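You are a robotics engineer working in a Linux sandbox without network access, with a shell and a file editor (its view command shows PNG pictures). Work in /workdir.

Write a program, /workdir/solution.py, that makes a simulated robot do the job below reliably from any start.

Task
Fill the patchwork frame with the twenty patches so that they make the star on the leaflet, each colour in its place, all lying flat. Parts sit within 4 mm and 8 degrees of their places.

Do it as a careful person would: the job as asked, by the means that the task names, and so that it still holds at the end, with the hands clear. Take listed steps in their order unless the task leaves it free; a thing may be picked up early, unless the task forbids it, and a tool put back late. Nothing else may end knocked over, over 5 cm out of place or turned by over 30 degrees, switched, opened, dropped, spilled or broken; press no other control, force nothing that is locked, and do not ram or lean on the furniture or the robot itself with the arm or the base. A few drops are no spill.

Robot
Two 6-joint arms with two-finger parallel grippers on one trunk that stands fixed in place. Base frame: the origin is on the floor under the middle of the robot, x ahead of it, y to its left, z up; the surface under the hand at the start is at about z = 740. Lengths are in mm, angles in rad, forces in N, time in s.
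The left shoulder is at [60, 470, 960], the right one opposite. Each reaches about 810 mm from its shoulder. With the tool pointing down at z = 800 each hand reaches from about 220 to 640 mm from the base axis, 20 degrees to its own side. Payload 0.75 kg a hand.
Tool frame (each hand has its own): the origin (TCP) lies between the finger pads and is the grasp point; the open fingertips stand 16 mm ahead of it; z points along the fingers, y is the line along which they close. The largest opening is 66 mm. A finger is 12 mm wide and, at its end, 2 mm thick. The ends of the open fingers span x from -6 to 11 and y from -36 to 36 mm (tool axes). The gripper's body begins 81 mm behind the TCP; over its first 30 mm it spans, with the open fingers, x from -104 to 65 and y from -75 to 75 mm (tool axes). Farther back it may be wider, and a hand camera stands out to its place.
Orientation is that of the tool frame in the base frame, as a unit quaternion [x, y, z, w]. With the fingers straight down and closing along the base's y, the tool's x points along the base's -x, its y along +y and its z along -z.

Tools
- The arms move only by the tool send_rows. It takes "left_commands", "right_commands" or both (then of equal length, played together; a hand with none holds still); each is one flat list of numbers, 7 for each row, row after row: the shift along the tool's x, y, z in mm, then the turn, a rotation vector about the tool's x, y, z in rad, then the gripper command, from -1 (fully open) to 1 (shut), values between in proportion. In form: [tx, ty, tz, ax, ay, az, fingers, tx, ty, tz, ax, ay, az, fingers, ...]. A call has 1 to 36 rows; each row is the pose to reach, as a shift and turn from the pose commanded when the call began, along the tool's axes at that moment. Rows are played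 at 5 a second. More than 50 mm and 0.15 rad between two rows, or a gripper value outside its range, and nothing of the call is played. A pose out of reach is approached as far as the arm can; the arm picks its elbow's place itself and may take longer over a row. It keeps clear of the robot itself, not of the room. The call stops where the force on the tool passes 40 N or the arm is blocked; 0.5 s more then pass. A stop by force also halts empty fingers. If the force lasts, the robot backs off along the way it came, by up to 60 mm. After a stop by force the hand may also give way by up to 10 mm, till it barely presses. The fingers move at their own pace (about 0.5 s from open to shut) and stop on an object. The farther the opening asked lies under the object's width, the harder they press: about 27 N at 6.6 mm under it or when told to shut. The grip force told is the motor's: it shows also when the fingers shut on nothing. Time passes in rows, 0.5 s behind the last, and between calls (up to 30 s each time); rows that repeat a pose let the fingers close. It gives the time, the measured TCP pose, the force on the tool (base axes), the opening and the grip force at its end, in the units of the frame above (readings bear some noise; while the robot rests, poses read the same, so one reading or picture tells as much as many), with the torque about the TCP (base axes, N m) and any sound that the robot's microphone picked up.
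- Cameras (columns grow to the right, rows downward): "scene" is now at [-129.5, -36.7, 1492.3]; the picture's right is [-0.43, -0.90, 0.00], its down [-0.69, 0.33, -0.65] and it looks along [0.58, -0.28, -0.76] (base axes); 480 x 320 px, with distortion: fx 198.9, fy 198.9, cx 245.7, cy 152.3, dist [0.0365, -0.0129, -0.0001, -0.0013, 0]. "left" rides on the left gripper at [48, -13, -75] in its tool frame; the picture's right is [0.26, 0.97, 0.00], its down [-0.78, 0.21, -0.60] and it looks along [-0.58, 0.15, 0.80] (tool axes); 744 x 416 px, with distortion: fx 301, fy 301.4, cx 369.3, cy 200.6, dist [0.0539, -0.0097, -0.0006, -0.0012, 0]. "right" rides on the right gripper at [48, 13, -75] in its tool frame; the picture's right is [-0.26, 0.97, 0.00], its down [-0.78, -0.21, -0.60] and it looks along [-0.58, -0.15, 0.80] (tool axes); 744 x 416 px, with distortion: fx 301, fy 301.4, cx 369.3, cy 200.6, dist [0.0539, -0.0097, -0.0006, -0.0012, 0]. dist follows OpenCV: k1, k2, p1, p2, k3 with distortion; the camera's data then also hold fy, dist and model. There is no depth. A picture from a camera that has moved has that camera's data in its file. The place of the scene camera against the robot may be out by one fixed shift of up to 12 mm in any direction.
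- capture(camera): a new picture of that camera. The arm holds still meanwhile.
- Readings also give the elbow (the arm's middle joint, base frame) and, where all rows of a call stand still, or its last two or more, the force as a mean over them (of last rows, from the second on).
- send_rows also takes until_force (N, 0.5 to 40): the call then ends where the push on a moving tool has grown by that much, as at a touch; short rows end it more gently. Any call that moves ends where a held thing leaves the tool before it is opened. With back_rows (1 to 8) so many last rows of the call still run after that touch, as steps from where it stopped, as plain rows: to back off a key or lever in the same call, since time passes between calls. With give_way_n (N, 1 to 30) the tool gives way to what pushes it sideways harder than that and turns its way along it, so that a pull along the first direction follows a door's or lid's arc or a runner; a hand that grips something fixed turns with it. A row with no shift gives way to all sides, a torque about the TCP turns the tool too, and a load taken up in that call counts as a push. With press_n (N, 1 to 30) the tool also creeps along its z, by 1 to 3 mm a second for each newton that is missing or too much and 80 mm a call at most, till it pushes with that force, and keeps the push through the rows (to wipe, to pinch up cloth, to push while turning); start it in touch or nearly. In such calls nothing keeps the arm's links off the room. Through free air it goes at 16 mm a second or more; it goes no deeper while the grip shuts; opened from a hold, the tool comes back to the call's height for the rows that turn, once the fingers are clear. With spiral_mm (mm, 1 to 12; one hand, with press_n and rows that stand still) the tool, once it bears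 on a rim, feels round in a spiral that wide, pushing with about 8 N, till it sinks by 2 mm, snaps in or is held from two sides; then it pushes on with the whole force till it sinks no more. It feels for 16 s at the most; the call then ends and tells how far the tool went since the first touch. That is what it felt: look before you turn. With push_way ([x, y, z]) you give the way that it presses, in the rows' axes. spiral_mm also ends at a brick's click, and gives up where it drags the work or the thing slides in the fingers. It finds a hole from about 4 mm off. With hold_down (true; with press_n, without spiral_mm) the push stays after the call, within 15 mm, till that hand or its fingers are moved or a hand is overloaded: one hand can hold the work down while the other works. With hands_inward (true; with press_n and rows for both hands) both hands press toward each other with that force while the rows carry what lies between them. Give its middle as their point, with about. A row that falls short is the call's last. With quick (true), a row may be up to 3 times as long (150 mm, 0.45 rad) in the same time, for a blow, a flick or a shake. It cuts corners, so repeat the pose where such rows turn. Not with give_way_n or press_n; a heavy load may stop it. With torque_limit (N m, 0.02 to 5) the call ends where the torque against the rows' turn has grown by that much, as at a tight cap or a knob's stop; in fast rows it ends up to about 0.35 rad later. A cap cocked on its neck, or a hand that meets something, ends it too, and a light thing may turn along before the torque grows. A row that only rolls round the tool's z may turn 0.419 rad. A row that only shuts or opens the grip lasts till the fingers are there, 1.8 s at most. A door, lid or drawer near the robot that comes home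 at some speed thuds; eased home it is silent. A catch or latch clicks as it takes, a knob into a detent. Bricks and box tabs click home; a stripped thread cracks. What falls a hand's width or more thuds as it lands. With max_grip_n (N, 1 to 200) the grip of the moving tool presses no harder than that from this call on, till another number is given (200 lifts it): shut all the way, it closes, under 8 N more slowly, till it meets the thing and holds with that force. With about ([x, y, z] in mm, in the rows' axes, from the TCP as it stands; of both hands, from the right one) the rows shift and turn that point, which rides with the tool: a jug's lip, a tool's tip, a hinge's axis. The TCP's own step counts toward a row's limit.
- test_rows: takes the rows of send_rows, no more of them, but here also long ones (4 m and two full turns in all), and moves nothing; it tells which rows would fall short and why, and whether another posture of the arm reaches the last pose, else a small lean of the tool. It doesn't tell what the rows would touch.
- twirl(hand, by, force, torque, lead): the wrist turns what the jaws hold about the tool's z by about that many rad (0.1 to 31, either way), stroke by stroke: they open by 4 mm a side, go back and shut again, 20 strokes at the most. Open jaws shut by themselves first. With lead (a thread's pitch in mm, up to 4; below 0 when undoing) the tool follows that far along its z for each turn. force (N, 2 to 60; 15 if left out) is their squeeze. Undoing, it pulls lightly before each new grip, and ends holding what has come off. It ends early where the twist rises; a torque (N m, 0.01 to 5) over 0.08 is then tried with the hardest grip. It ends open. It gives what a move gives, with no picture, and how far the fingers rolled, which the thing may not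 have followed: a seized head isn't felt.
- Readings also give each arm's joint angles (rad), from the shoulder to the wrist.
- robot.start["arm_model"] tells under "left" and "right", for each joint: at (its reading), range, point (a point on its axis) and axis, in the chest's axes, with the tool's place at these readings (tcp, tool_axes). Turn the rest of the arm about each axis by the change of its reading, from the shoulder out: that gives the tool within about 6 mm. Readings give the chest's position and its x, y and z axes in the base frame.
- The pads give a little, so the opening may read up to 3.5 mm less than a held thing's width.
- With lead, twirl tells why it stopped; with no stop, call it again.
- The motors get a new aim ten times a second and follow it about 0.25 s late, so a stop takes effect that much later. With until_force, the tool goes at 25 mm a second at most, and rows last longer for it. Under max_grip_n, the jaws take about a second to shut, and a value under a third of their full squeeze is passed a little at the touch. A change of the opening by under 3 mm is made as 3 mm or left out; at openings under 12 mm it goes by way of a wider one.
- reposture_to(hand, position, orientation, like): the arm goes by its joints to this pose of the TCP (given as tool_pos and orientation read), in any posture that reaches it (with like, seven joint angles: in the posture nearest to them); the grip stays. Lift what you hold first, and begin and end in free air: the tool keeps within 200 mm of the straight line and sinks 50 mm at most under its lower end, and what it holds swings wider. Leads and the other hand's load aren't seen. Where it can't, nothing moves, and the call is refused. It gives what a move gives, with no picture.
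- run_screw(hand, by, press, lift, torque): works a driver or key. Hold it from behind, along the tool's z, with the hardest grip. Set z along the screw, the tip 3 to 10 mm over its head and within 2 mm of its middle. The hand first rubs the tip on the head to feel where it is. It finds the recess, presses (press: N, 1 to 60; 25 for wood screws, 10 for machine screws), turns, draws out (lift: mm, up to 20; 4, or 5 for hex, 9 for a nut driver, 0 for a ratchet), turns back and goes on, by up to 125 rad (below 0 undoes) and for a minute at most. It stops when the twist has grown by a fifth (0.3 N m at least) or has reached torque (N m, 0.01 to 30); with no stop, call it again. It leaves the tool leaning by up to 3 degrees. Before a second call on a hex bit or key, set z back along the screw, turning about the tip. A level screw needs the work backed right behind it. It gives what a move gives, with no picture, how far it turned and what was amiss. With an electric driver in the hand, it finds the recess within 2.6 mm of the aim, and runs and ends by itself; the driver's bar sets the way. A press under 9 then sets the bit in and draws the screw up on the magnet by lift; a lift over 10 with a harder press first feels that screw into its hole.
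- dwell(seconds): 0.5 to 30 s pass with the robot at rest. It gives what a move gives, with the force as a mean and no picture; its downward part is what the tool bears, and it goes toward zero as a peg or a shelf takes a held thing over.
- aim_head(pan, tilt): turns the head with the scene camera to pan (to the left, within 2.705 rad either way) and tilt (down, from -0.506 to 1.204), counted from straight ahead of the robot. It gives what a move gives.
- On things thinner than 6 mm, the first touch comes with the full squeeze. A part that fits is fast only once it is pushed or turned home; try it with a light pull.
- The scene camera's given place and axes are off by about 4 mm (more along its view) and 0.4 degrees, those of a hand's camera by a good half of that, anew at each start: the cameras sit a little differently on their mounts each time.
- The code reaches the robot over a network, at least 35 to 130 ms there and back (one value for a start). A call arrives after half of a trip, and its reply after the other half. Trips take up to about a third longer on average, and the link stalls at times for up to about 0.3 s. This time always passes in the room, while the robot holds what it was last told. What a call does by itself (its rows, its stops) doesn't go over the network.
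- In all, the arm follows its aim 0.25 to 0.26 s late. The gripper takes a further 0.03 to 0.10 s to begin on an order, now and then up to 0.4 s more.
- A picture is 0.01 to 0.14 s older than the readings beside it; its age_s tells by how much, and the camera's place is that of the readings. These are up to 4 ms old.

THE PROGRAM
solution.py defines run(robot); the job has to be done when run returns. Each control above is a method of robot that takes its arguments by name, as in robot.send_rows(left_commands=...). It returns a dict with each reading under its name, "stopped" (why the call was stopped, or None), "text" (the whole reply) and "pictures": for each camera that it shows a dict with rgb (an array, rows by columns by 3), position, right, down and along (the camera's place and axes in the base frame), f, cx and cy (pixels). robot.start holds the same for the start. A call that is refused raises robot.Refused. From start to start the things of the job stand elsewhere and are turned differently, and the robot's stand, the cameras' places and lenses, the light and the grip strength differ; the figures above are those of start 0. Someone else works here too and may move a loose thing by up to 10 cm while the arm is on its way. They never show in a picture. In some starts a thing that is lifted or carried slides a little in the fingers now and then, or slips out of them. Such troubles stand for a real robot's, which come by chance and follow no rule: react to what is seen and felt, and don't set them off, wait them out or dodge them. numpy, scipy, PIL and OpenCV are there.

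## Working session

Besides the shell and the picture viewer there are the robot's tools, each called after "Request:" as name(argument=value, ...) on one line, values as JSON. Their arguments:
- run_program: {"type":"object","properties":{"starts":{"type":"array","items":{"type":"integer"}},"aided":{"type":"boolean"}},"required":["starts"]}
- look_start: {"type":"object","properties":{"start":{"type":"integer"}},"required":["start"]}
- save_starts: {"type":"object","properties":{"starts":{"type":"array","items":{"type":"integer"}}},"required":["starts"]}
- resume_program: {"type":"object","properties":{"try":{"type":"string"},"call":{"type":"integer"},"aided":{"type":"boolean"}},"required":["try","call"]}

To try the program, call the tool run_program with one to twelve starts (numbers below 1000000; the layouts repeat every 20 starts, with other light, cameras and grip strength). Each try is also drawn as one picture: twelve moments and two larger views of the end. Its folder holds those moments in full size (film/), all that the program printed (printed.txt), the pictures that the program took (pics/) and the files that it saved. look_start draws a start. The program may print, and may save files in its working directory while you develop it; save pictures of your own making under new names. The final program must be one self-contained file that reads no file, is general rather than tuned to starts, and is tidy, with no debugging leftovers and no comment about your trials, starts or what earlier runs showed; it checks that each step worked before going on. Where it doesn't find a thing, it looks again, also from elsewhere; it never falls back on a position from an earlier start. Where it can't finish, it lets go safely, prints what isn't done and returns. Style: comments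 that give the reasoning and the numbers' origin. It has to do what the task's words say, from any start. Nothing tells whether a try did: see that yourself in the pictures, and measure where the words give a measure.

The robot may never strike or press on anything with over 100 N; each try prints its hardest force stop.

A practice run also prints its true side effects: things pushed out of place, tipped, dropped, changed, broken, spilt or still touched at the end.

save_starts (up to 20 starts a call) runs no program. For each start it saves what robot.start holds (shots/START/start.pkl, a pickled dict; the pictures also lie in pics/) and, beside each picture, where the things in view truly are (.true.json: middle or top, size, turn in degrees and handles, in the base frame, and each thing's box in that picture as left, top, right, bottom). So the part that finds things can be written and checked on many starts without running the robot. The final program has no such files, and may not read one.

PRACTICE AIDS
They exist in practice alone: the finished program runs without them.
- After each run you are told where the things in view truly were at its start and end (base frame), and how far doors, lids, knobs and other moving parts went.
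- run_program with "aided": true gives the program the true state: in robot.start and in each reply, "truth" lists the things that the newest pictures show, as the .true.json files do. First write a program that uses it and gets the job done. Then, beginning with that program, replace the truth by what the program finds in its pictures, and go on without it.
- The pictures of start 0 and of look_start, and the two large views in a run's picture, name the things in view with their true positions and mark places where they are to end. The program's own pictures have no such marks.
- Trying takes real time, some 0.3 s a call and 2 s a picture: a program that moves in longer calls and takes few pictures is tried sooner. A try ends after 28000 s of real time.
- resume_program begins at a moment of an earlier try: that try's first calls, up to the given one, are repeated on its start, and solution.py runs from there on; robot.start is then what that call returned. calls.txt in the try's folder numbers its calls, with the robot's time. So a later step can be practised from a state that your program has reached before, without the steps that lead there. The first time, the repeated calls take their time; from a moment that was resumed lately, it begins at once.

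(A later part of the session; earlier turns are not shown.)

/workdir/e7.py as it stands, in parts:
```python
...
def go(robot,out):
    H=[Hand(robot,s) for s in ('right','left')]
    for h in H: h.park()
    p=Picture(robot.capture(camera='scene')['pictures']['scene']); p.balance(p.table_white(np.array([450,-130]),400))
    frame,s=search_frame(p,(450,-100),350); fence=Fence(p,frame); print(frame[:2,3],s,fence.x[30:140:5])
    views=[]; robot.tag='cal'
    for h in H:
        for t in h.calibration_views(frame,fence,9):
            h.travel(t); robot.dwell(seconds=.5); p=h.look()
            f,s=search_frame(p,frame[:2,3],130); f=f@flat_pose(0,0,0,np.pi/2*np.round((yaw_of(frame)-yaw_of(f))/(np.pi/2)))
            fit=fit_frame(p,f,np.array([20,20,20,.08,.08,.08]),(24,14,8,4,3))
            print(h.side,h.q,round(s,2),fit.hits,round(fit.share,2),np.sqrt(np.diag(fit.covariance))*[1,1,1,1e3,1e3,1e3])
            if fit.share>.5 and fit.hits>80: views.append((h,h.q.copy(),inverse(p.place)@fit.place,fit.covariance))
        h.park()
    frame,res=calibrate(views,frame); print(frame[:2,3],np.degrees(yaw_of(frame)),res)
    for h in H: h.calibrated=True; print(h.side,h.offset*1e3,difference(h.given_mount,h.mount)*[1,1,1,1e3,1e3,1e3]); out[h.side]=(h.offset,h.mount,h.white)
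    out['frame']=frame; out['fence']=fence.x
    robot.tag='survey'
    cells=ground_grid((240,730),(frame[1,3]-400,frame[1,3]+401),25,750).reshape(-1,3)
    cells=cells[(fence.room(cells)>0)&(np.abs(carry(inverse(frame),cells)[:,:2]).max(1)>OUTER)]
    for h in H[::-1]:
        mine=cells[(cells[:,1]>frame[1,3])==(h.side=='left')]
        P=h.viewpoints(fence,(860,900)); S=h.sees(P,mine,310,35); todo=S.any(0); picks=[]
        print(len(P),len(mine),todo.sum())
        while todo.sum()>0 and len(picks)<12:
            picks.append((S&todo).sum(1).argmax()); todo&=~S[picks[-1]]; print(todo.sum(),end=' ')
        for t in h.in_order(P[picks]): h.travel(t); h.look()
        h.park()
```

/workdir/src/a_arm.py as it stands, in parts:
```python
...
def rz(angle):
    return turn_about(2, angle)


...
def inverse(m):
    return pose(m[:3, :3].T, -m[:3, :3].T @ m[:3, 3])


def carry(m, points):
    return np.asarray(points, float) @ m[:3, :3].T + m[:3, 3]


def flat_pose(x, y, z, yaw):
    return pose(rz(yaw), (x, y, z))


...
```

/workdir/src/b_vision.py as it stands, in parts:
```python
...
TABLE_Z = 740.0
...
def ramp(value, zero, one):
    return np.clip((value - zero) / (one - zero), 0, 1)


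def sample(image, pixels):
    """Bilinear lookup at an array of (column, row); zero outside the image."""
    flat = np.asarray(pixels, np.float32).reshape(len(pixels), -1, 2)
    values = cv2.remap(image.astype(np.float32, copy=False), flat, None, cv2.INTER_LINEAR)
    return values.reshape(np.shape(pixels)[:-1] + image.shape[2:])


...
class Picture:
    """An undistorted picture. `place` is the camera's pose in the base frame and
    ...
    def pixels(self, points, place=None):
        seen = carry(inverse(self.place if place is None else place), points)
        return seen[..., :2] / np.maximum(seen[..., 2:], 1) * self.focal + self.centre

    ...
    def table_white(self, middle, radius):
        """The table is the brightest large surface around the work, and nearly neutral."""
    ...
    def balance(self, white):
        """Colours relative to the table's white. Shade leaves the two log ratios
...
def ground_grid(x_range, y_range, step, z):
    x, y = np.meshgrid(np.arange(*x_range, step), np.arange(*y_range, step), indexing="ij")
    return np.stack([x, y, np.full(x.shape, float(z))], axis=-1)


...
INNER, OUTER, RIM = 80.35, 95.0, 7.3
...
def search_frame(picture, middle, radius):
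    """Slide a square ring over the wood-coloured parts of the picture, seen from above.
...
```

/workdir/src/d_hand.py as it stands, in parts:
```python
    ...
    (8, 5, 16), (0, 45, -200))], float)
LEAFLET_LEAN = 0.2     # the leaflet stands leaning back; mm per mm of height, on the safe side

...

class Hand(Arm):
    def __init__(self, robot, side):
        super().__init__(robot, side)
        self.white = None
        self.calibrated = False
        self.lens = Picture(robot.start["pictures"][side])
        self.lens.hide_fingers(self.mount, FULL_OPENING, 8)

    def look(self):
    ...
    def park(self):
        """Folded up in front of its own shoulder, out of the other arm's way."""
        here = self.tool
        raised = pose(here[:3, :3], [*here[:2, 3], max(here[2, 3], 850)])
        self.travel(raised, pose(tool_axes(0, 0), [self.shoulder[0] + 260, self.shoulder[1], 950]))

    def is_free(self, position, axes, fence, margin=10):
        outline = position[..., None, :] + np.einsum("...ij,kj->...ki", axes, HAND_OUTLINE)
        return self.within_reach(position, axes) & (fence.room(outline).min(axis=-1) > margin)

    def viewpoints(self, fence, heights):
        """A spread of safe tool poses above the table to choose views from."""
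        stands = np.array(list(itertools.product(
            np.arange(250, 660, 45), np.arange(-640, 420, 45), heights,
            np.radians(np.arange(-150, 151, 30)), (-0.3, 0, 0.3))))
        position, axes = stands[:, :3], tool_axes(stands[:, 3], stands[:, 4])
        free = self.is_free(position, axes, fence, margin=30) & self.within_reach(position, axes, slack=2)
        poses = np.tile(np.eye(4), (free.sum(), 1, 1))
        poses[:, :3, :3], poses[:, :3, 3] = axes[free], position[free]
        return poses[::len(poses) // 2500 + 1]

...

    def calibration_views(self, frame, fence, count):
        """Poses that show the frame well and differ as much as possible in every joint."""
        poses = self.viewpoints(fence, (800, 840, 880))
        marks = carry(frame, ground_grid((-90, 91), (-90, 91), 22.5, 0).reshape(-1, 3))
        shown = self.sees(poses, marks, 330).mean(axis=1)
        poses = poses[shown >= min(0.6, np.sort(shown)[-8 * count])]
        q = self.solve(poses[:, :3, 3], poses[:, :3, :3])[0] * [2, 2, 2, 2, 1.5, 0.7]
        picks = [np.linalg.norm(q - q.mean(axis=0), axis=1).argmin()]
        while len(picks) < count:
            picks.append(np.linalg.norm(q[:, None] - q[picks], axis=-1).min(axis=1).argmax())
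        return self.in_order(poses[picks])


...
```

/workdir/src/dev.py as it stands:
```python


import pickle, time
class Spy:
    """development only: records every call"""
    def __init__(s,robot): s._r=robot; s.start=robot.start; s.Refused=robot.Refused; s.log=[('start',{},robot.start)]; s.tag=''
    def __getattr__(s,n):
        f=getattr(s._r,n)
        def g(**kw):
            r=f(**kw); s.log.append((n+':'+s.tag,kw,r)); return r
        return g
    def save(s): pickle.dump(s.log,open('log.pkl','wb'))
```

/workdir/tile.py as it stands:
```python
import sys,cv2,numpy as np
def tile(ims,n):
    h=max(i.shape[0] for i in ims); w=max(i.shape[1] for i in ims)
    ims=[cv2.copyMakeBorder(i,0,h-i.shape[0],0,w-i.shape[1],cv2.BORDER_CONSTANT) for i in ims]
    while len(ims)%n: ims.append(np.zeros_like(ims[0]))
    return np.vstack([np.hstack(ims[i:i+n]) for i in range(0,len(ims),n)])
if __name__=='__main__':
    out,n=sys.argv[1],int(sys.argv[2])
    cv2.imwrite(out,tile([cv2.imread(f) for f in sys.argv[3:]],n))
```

```bash
cd /workdir && cat runs/01*_start{0,14}/printed.txt
```

```text
[ 538. -150.] 0.33642882 [655. 660. 840. 875. 875. 875. 875. 875. 875. 875. 875. 875. 875. 875. 875. 875. 875. 875. 875. 875. 875. 875.]
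right [ 0.44  0.39  1.71  0.23  0.82 -0.74] 0.86 430 0.79 [0.25 0.28 0.4  2.45 2.52 1.48]
right [ 0.7   0.35  1.76 -0.34  0.96 -1.73] 0.88 383 0.9 [0.15 0.15 0.34 2.4  2.77 1.04]
right [ 0.66  0.69  1.13 -0.    1.32 -0.38] 0.94 464 0.9 [0.11 0.07 0.23 2.36 2.9  1.05]
right [0.45 0.89 0.8  0.25 1.62 0.97] 0.82 425 0.96 [0.07 0.07 0.19 3.1  3.9  0.95]
right [0.7  0.86 0.84 0.11 1.16 2.76] 0.76 354 0.79 [0.1  0.15 0.24 3.37 5.14 1.5 ]
right [ 0.88  0.55  1.42 -0.28  1.    1.01] 0.91 461 0.76 [0.26 0.11 0.27 2.42 1.91 1.57]
right [0.49 0.62 1.43 0.21 0.85 2.46] 0.75 373 0.93 [0.06 0.06 0.18 2.85 3.73 0.88]
right [ 0.66  1.01  0.83 -0.29  1.21 -1.86] 0.92 356 1.0 [0.05 0.05 0.1  1.93 1.46 0.72]
right [ 0.38  0.8   0.96  0.23  1.56 -2.27] 0.96 302 0.92 [0.07 0.25 0.31 2.61 3.15 1.54]
left [-0.89  0.6   1.36 -0.31  1.12  1.34] 0.96 187 0.86 [1.12 1.92 1.14 4.72 9.53 3.11]
left [-1.16  0.48  1.55  0.32  1.17  1.33] 0.0 0 0.0 [20. 20. 20. 80. 80. 80.]
left [-0.83  0.87  1.1   0.12  0.89  2.76] 0.06 0 0.0 [20. 20. 20. 80. 80. 80.]
left [-0.71  0.83  0.93 -0.28  1.5   1.95] 0.76 142 0.88 [ 0.31  2.77  3.37  9.12 35.02  1.91]
left [-1.08  0.98  0.74  0.3   1.44  1.5 ] 0.7 104 0.9 [ 1.42  3.04  5.77 25.9  44.27 15.22]
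left [-0.81  0.73  1.06 -0.    1.36  0.24] 0.74 641 0.89 [0.47 0.66 0.51 2.11 2.33 2.59]
left [-0.83  0.67  1.19 -0.3   1.21 -1.77] 0.42 31 0.48 [ 4.9   0.86  5.26 36.4  65.72 14.11]
left [-0.73  1.02  0.81 -0.11  1.03 -2.78] 0.04 9 0.9 [ 6.17  7.89 18.08 77.69 75.09 45.64]
left [-1.22  0.76  1.04  0.3   1.41 -1.81] 0.14 2 0.1 [20.   11.66 17.02 78.79 78.53 76.45]
[ 552.11 -178.05] -1.2645294416733401 [  1.06   1.2    1.51   2.45   1.91   2.18   1.37 261.47 259.63   2.84   7.81  10.11   1.26]
right [-66.34   3.07  -3.01  14.45   2.09  18.5 ] [-1.6  -0.77 -4.99 -0.66  0.62  1.06]
left [-57.96 -18.36  19.21 -84.64  -1.87  30.42] [ 0.01  0.3  -0.84 -1.31 -1.15 -0.5 ]
2140 296 277
203 138 98 71 46 28 19 10 5 3 1 0 2429 308 308
233 168 112 77 50 31 18 6 1 0 [ 436. -201.] 0.32198542 [765. 770. 875. 875. 875. 875. 875. 875. 875. 875. 875. 875. 875. 875. 875. 875. 875. 875. 875. 875. 875. 640.]
right [ 0.47  0.05  2.15 -0.    0.94 -0.57] 0.87 589 0.93 [0.29 0.26 0.37 2.17 2.06 1.59]
right [ 0.82  0.08  2.15 -0.33  0.73  1.04] 0.97 449 0.88 [0.19 0.07 0.18 2.58 2.   1.44]
right [0.35 0.4  1.83 0.3  0.71 2.23] 0.84 328 0.86 [0.08 0.08 0.24 2.56 3.24 0.9 ]
right [ 0.64  0.48  1.52 -0.    1.16  0.65] 0.98 435 1.0 [0.08 0.07 0.19 3.12 2.41 1.23]
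right [0.68 0.76 1.03 0.28 1.46 1.15] 0.85 426 0.84 [0.09 0.14 0.25 2.71 3.84 1.34]
right [ 0.96  0.64  1.24 -0.27  1.39  2.07] 0.94 466 0.79 [0.11 0.22 0.26 2.05 2.37 1.48]
right [0.59 0.91 0.75 0.14 1.22 2.65] 0.86 561 0.92 [0.19 0.13 0.28 2.37 1.92 1.28]
right [ 0.77  0.63  1.28 -0.31  1.18 -1.73] 0.94 397 0.97 [0.07 0.07 0.19 2.71 3.49 0.91]
right [ 0.24  0.53  1.43  0.21  1.4  -2.44] 0.89 451 0.81 [0.12 0.25 0.26 2.22 2.02 1.45]
left [-0.78  0.66  1.25  0.09  0.96  2.84] 0.81 174 0.75 [0.58 0.88 0.87 4.41 5.64 4.85]
left [-1.11  0.67  1.21  0.31  1.31  1.42] 0.85 191 0.83 [0.27 0.67 0.69 3.5  5.33 2.69]
left [-1.1   0.55  1.43 -0.3   1.03  1.13] 0.94 230 0.71 [0.48 0.97 0.66 3.01 3.56 2.15]
left [-1.04  0.81  0.89 -0.    1.44  0.52] 0.86 401 0.84 [0.17 0.63 0.51 2.89 3.19 2.05]
left [-1.1   0.62  1.3   0.19  0.98 -0.67] 0.91 203 0.74 [ 0.69  0.96  1.43  6.77 11.19  5.17]
left [-1.    0.73  1.09 -0.31  1.33 -1.45] 0.21 44 0.61 [ 1.18  1.44  1.51 39.74 25.73 10.36]
left [-1.17  0.89  0.78  0.28  1.35 -1.22] 0.86 192 0.77 [0.37 0.45 0.5  2.95 3.9  2.39]
left [-1.14  0.86  0.85 -0.13  1.16 -2.67] 0.73 109 0.8 [ 0.36  0.13  2.78 40.81 13.66  3.38]
left [-0.97  0.98  0.71  0.    1.45  2.69] 0.31 52 0.62 [ 0.9   1.05  3.92 25.07 54.54 12.47]
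[ 447.38 -197.69] 6.030916613618175 [ 2.05  1.    1.01  1.44  1.57  0.98  1.12  1.19  1.99  5.72  1.46  0.69  1.27 15.51  2.56 10.1 ]
right [-1.99  0.08  1.82  7.01 -9.5   5.59] [ 0.   -0.85 -0.96 -3.3   1.01  0.82]
left [ 14.09  -4.3    1.23 -39.09   1.75  33.33] [ 3.53 -1.84 -1.49 -3.89 -0.15 -0.31]
2041 296 264
189 132 96 60 44 31 21 12 7 4 1 0 2454 306 306
233 170 121 80 48 30 21 13 8 3 0 
```

View /workdir/runs/010_start0/film.png

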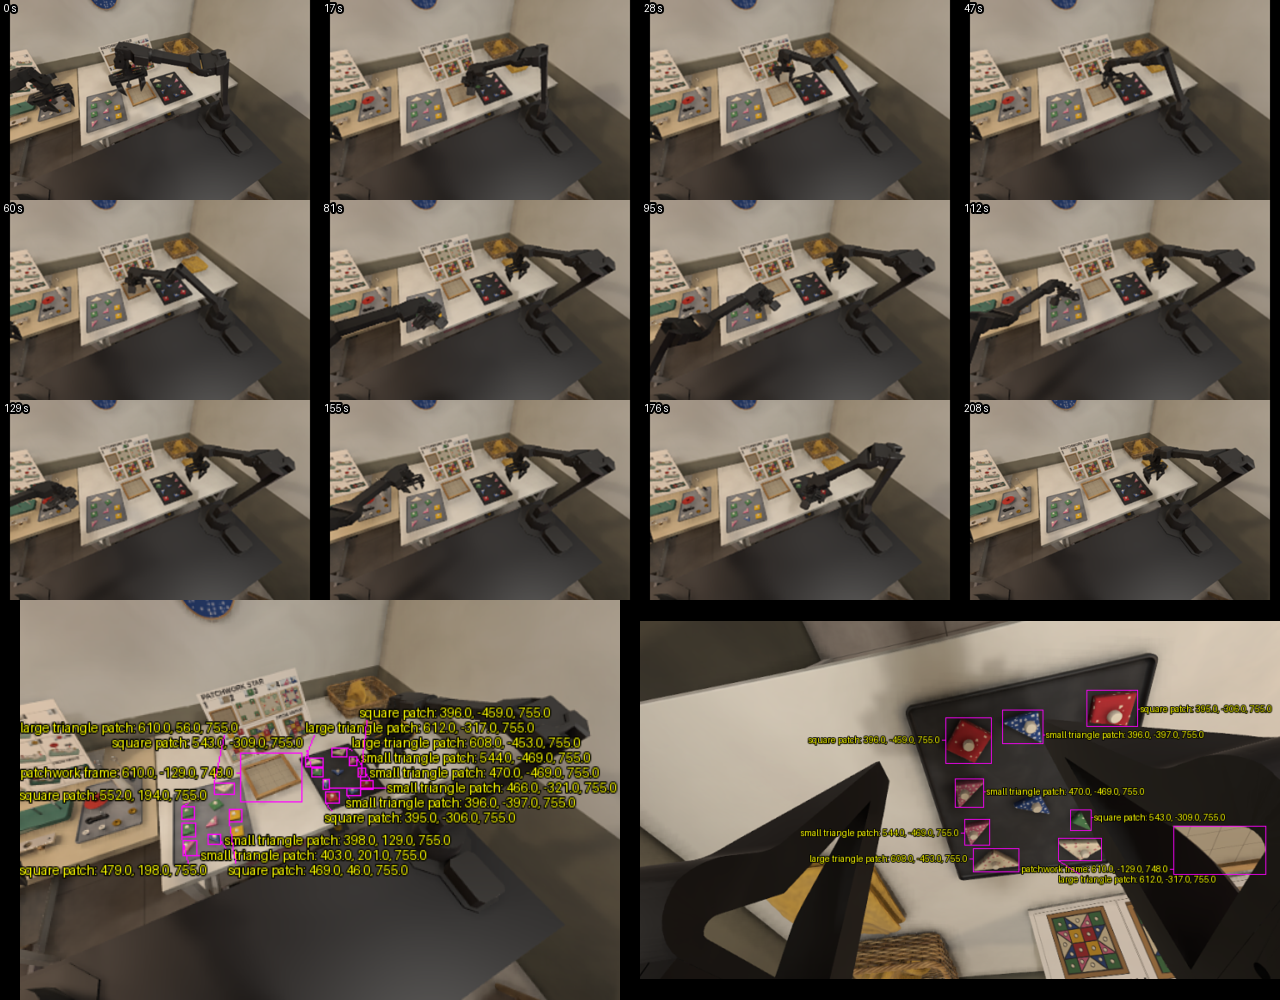

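```bash
cd /workdir && python3 - <<'E'
import pickle,numpy as np
log=pickle.load(open('runs/010_start0/log.pkl','rb'))
for n,(t,kw,r) in enumerate(log[:36]):
    fr=[x['centre'] for x in r.get('truth',[]) if 'frame' in x['name']]
    if t.startswith('send') or t.startswith('capt'): print(n,t,r.get('time'),r.get('right_tool_pos'),fr)
E
```

```text
1 send_rows: 4.2 [320.3, -470.6, 953.8] [[533.0, -149.0, 748.0]]
2 send_rows: 7.2 [320.3, -470.6, 953.7] [[533.0, -149.0, 748.0]]
3 capture: None None [[533.0, -149.0, 748.0]]
4 send_rows:cal 10.9 [472.3, -237.5, 872.3] [[533.0, -149.0, 748.0]]
6 capture:cal None None [[533.0, -149.0, 748.0]]
7 send_rows:cal 16.8 [427.3, -233.7, 876.3] [[533.0, -149.0, 748.0]]
9 capture:cal None None [[533.0, -149.0, 748.0]]
10 send_rows:cal 22.4 [476.9, -144.4, 879.5] [[533.0, -149.0, 748.0]]
12 capture:cal None None [[533.0, -149.0, 748.0]]
13 send_rows:cal 28.1 [518.8, -191.0, 873.3] [[533.0, -149.0, 748.0]]
15 capture:cal None None [[533.0, -149.0, 748.0]]
16 send_rows:cal 33.7 [519.9, -55.4, 880.1] [[533.0, -149.0, 748.0]]
18 capture:cal None None [[533.0, -149.0, 748.0]]
19 send_rows:cal 40.5 [429.6, -98.3, 878.2] [[533.0, -149.0, 748.0]]
21 capture:cal None None [[533.0, -149.0, 748.0]]
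22 send_rows:cal 47.1 [520.0, -191.8, 839.9] [[533.0, -149.0, 748.0]]
24 capture:cal None None [[533.0, -149.0, 748.0]]
25 send_rows:cal 54.0 [516.4, -184.0, 818.0] [[610.0, -129.0, 748.0]]
26 send_rows:cal 58.9 [561.9, -144.7, 796.6] [[610.0, -129.0, 748.0]]
28 capture:cal None None [[610.0, -129.0, 748.0]]
29 send_rows:cal 62.8 [521.7, -236.7, 879.8] [[610.0, -129.0, 748.0]]
31 capture:cal None None [[610.0, -129.0, 748.0]]
32 send_rows:cal 70.4 [318.8, -469.0, 954.2] [[610.0, -129.0, 748.0]]
33 send_rows:cal 75.9 [319.4, -468.9, 954.6] [[610.0, -129.0, 748.0]]
35 capture:cal None None [[610.0, -129.0, 748.0]]
```

```bash
cd /workdir && cat > lib.py <<'E'
import pickle,json,time,glob,types,sys,os
for f in sorted(glob.glob('/workdir/src/[a-z]_*.py')): exec(compile(open(f).read(),f,'exec'))
from tile import tile
np.set_printoptions(precision=2,suppress=True,linewidth=200)
def show(rgb,g=.7): return (255*np.clip(rgb/255.,0,1)**g).astype(np.uint8)[...,::-1].copy()
def grey(m): return cv2.cvtColor((255*np.clip(m,0,1)).astype(np.uint8),cv2.COLOR_GRAY2BGR)
def scene(told):
    p=Picture(told); p.balance(p.table_white(np.array([450,-130]),400)); return p
E
cat > t2.py <<'E'
from lib import *
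ims=[]
for run in ('010_start0','010_start14'):
    log=pickle.load(open(f'runs/{run}/log.pkl','rb')); p=scene(log[3][2]['pictures']['scene'])
    g=ground_grid((200,1100),(-900,600),2.5,740)[::-1,::-1]; u=p.pixels(g)
    ims+=[show(sample(p.rgb,u)),grey(sample(np.hypot(p.redness,p.blueness),u)/.5),grey(sample(p.light,u))]
cv2.imwrite('v/a.png',tile(ims,3))
E
python3 t2.py
```

```text
(no output)
```

View /workdir/v/a.png

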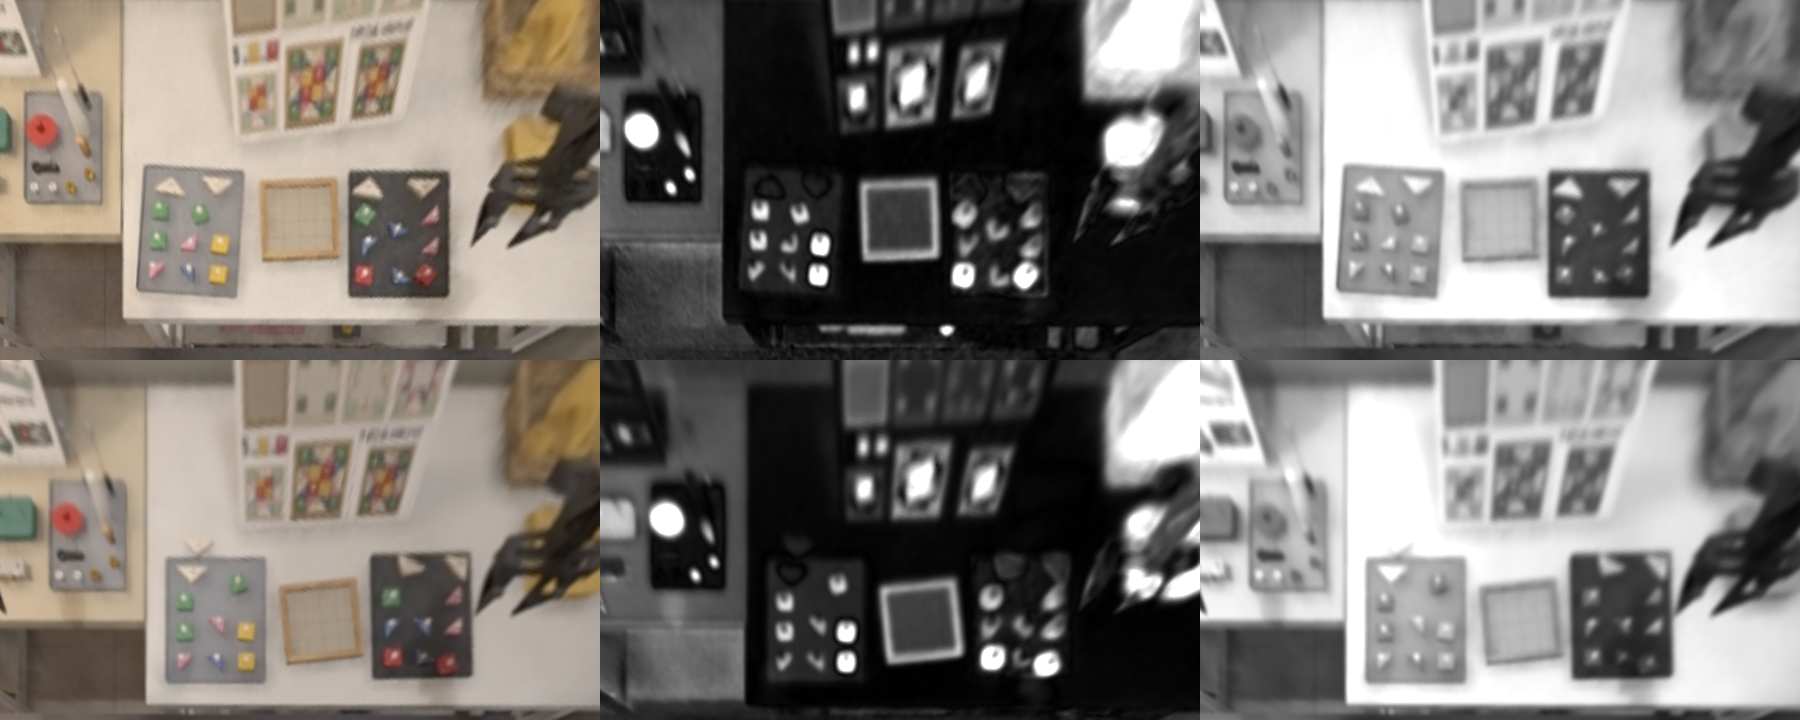

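```bash
cd /workdir && python3 - <<'E'
s=open('src/d_hand.py').read()
a=s.index('LEAFLET_LEAN ='); b=s.index('class Hand(Arm)')
s=s[:a].rstrip()+'\n\n\n'+s[b:]
s=s.replace('fence, margin=10','table, margin=10').replace('fence.room','table.room').replace('(self, fence, heights)','(self, table, heights)').replace('axes, fence, margin','axes, table, margin').replace('frame, fence, count','frame, table, count').replace('viewpoints(fence,','viewpoints(table,')
open('src/d_hand.py','w').write(s)
E
cat >> src/b_vision.py <<'E'


# ----------------------------------------------------------------------------
# The table: trays and leaflet, from the scene camera
# ----------------------------------------------------------------------------

TRAY_Z = 744.0
TRAY_HALF = np.array([157.0, 124.0])
LEAFLET_LEAN = 0.2     # it stands leaning back; mm per mm of height, on the safe side


class Table:
    """Where the trays lie, where the top is bare, and from which x on the leaflet is in the way."""

    STEP = 5.0

    def __init__(self, picture, frame):
        self.grid = ground_grid((100, 1000), (-900, 700), self.STEP, TABLE_Z)
        pixels = picture.pixels(self.grid)
        light, warmth = sample(picture.light, pixels), sample(picture.redness - picture.blueness, pixels)
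        near_frame = np.abs(carry(inverse(frame), self.grid)[..., :2]).max(axis=-1) < OUTER + 8
        self.trays = self._find_trays(ramp(light, 0.9, 0.75) * ~near_frame, frame)
        self.bare = (light > 0.75) | near_frame
        # The leaflet's pictures are warm-coloured areas larger than any patch. Seen on the
        # table's plane they begin at its foot, behind a white border of 20 mm.
        middle = np.mean([tray[1, 3] for tray in self.trays] or [frame[1, 3]])
        printed = ((warmth > 0.12) & (light > 0.3) & ~near_frame & (self.tray_depth(self.grid) < -5)
                   & (self.grid[..., 0] > frame[0, 3]) & (np.abs(self.grid[..., 1] - middle) < 320))
        _, labels, stats, _ = cv2.connectedComponentsWithStats(printed.astype(np.uint8))
        printed &= stats[labels, cv2.CC_STAT_AREA] * self.STEP ** 2 > 4500
        self.fence = minimum_filter1d(np.where(printed, self.grid[..., 0], 780).min(axis=0), 25) - 20

    def _find_trays(self, dark, frame):
        """One on each side of the frame: a rectangle dark just inside its outline and light just outside."""
        half = 180
        local = ground_grid((-half, half + 1), (-half, half + 1), self.STEP, 0)
        found = {}
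        for yaw in np.radians(np.arange(-16, 17, 1.0)):
            depth = (TRAY_HALF - np.abs(local @ rz(yaw))[..., :2]).min(axis=-1)
            ring = np.clip(depth / 3, -1, 1) * (np.abs(depth) < 15)
            score = cv2.filter2D(dark.astype(np.float32), -1, ring / ring[ring > 0].sum())
            for side in (-1, 1):
                beside = np.abs(side * (self.grid[..., 1] - frame[1, 3]) - 260) < 150
                at = np.unravel_index(np.where(beside, score, 0).argmax(), score.shape)
                if score[at] > found.get(side, (0.4,))[0]:
                    found[side] = score[at], flat_pose(*self.grid[at][:2], TRAY_Z, yaw)
        return [tray for _, tray in found.values()]

    def tray_depth(self, points):
        """How far points lie inside a tray's outline; negative outside."""
        return np.max([(TRAY_HALF - np.abs(carry(inverse(tray), points)[..., :2])).min(axis=-1)
                       for tray in self.trays] or [np.full(np.shape(points)[:-1], -1e3)], axis=0)

    def room(self, points):
        """How far points lie in front of the leaflet."""
        strip = np.clip((points[..., 1] - self.grid[0, 0, 1]) / self.STEP, 0, len(self.fence) - 1).astype(int)
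        return self.fence[strip] + LEAFLET_LEAN * (points[..., 2] - TABLE_Z) - points[..., 0]
E
cat > t2.py <<'E'
from lib import *
ims=[]
if len(sys.argv)>1: T=[pickle.load(open(f'{r}/log.pkl','rb'))[3][2]['pictures']['scene'] for r in sys.argv[1:]]
else: T=[pickle.load(open(f'shots/{k}/start.pkl','rb'))['pictures']['scene'] for k in range(20)]
for told in T:
    p=scene(told); F,s=search_frame(p,(450,-100),350); t0=time.time(); tb=Table(p,F); dt=time.time()-t0
    g=ground_grid((200,950),(-800,500),3,740)[::-1,::-1]; u=p.pixels(g); im=show(sample(p.rgb,u))
    im[np.abs(tb.tray_depth(g))<1.6]=(0,0,255); im[np.abs(tb.room(g))<1.6]=(255,0,0); im[np.abs(np.abs(carry(inverse(F),g)[...,:2]).max(-1)-95)<1.5]=(0,255,0); ims.append(im)
print(dt); cv2.imwrite('v/a.png',tile(ims,4))
E
sed -i 's/fence=Fence(p,frame); print(frame\[:2,3\],s,fence.x\[30:140:5\])/fence=Table(p,frame)/; s/out\[.fence.\]=fence.x/out["table"]=fence.__dict__/' e7.py
python3 t2.py
```

```text
0.09452986717224121
```

View /workdir/v/a.png

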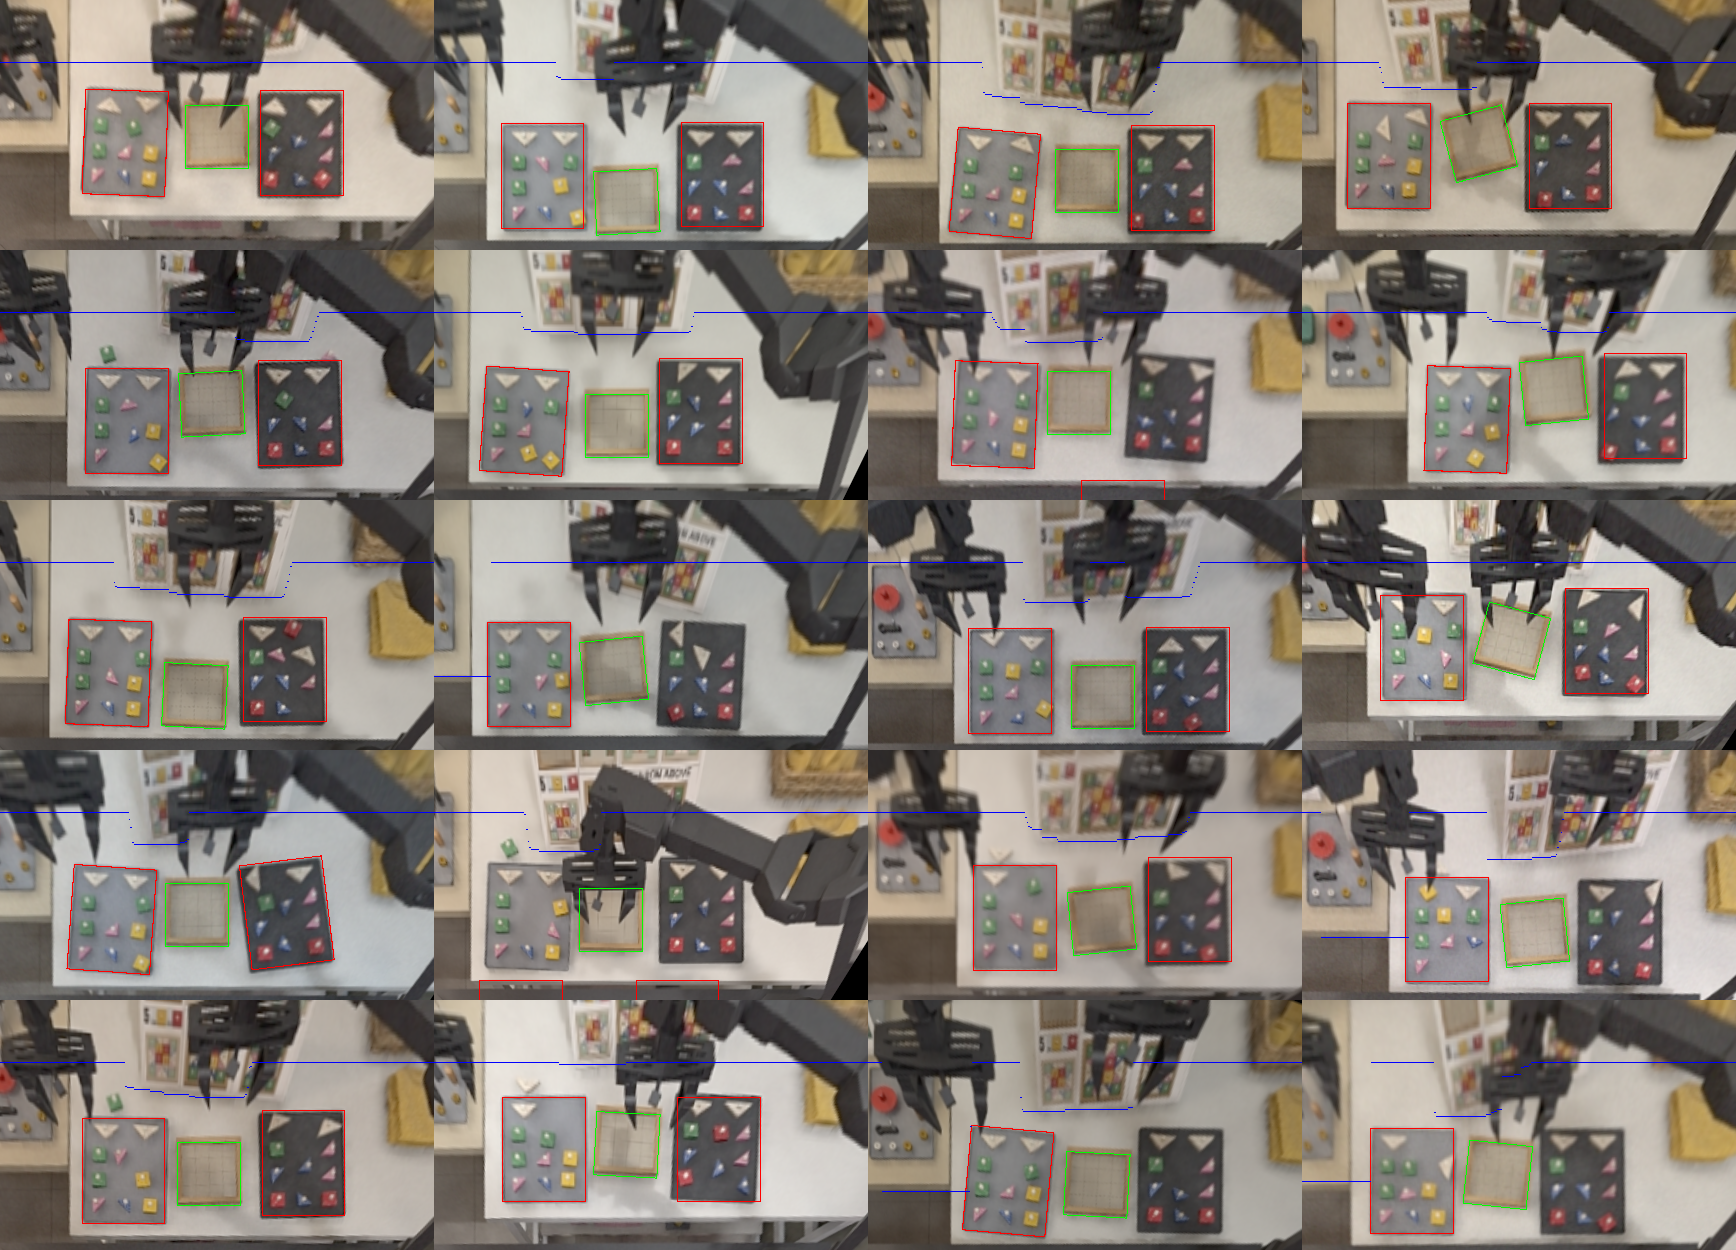

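```bash
cd /workdir && python3 - <<'E'
s=open('src/b_vision.py').read()
a=s.index('    def _find_trays'); b=s.index('    def tray_depth')
s=s[:a]+'''    def _find_trays(self, light, frame):
        """One on each side of the frame: a rectangle whose four sides are all darker within than without."""
        local = ground_grid((-200, 201), (-200, 201), self.STEP, 0)
        found = {}
        for yaw in np.radians(np.arange(-16, 17, 1.0)):
            turned, score = (local @ rz(yaw))[..., :2], 0
            for axis, sign in itertools.product((0, 1), (-1, 1)):
                out = sign * turned[..., axis] - TRAY_HALF[axis]
                side = out * np.exp(-(out / 9) ** 2) * (np.abs(turned[..., 1 - axis]) < TRAY_HALF[1 - axis] - 10)
                contrast = cv2.filter2D(light, -1, 2 * side / np.abs(side).sum())
                score = score + np.sqrt(np.maximum(contrast, 0))
            for sign in (-1, 1):
                beside = (np.abs(self.grid[..., :2] - frame[:2, 3] - [0, sign * 260]) < [200, 150]).all(axis=-1)
                at = np.unravel_index(np.where(beside, score, 0).argmax(), score.shape)
                if score[at] > found.get(sign, (0.8,))[0]:
                    found[sign] = score[at], flat_pose(*self.grid[at][:2], TRAY_Z, yaw)
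        return [tray for _, tray in found.values()]

'''+s[b:]
s=s.replace("self._find_trays(ramp(light, 0.9, 0.75) * ~near_frame, frame)","self._find_trays(light, frame)")
open('src/b_vision.py','w').write(s)
s=open('src/d_hand.py').read()
s=s.replace("[self.shoulder[0] + 260, self.shoulder[1], 950]","[self.shoulder[0] + 250, 1.1 * self.shoulder[1], 950]")
open('src/d_hand.py','w').write(s)
E
python3 t2.py; cat src/a_arm.py src/b_vision.py src/d_hand.py src/dev.py e7.py > solution.py
```

```text
0.4331514835357666
```

View /workdir/v/a.png

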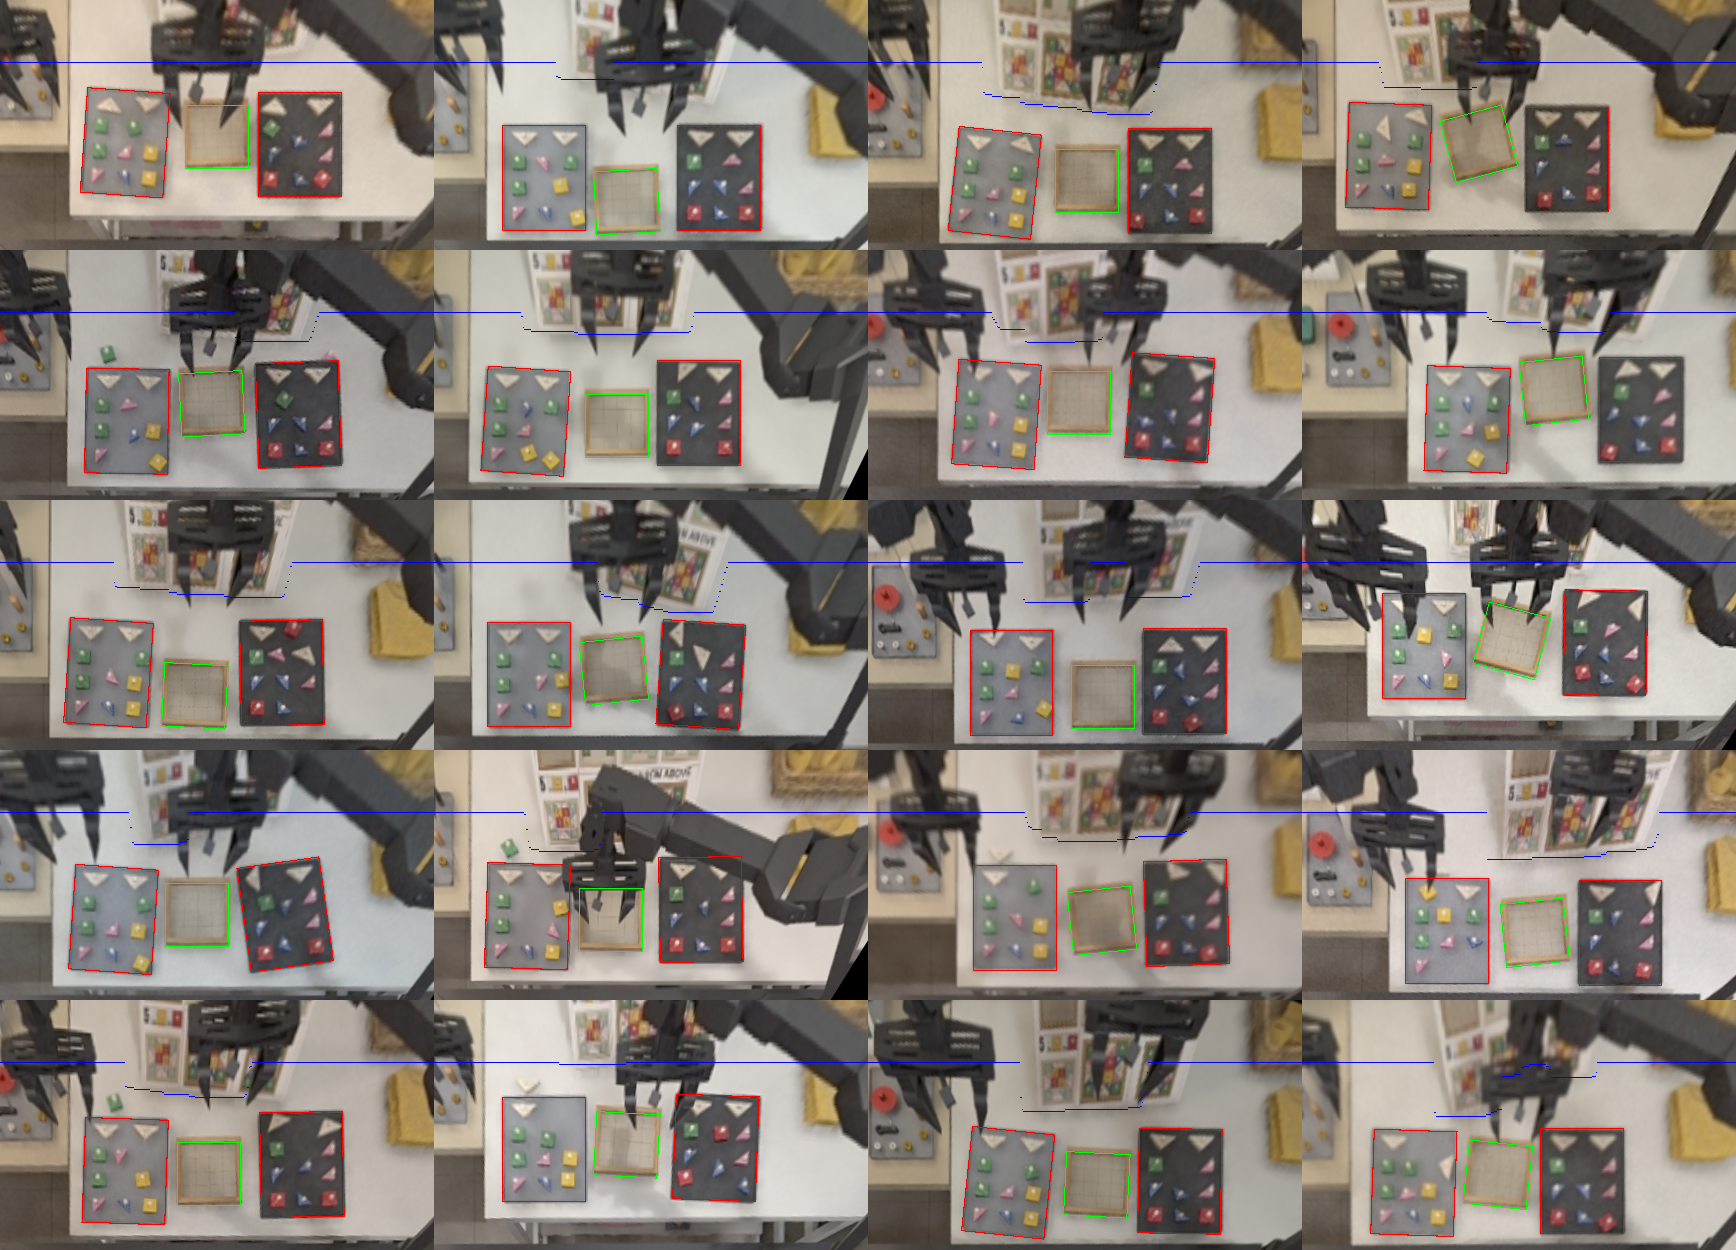

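```bash
cd /workdir && cat >> src/dev.py <<'E'
import builtins
_f=open('dev.txt','w',buffering=1)
def print(*a,**k): builtins.print(*a,**k,file=_f)
E
cat src/a_arm.py src/b_vision.py src/d_hand.py src/dev.py e7.py > solution.py
```

```text
(no output)
```

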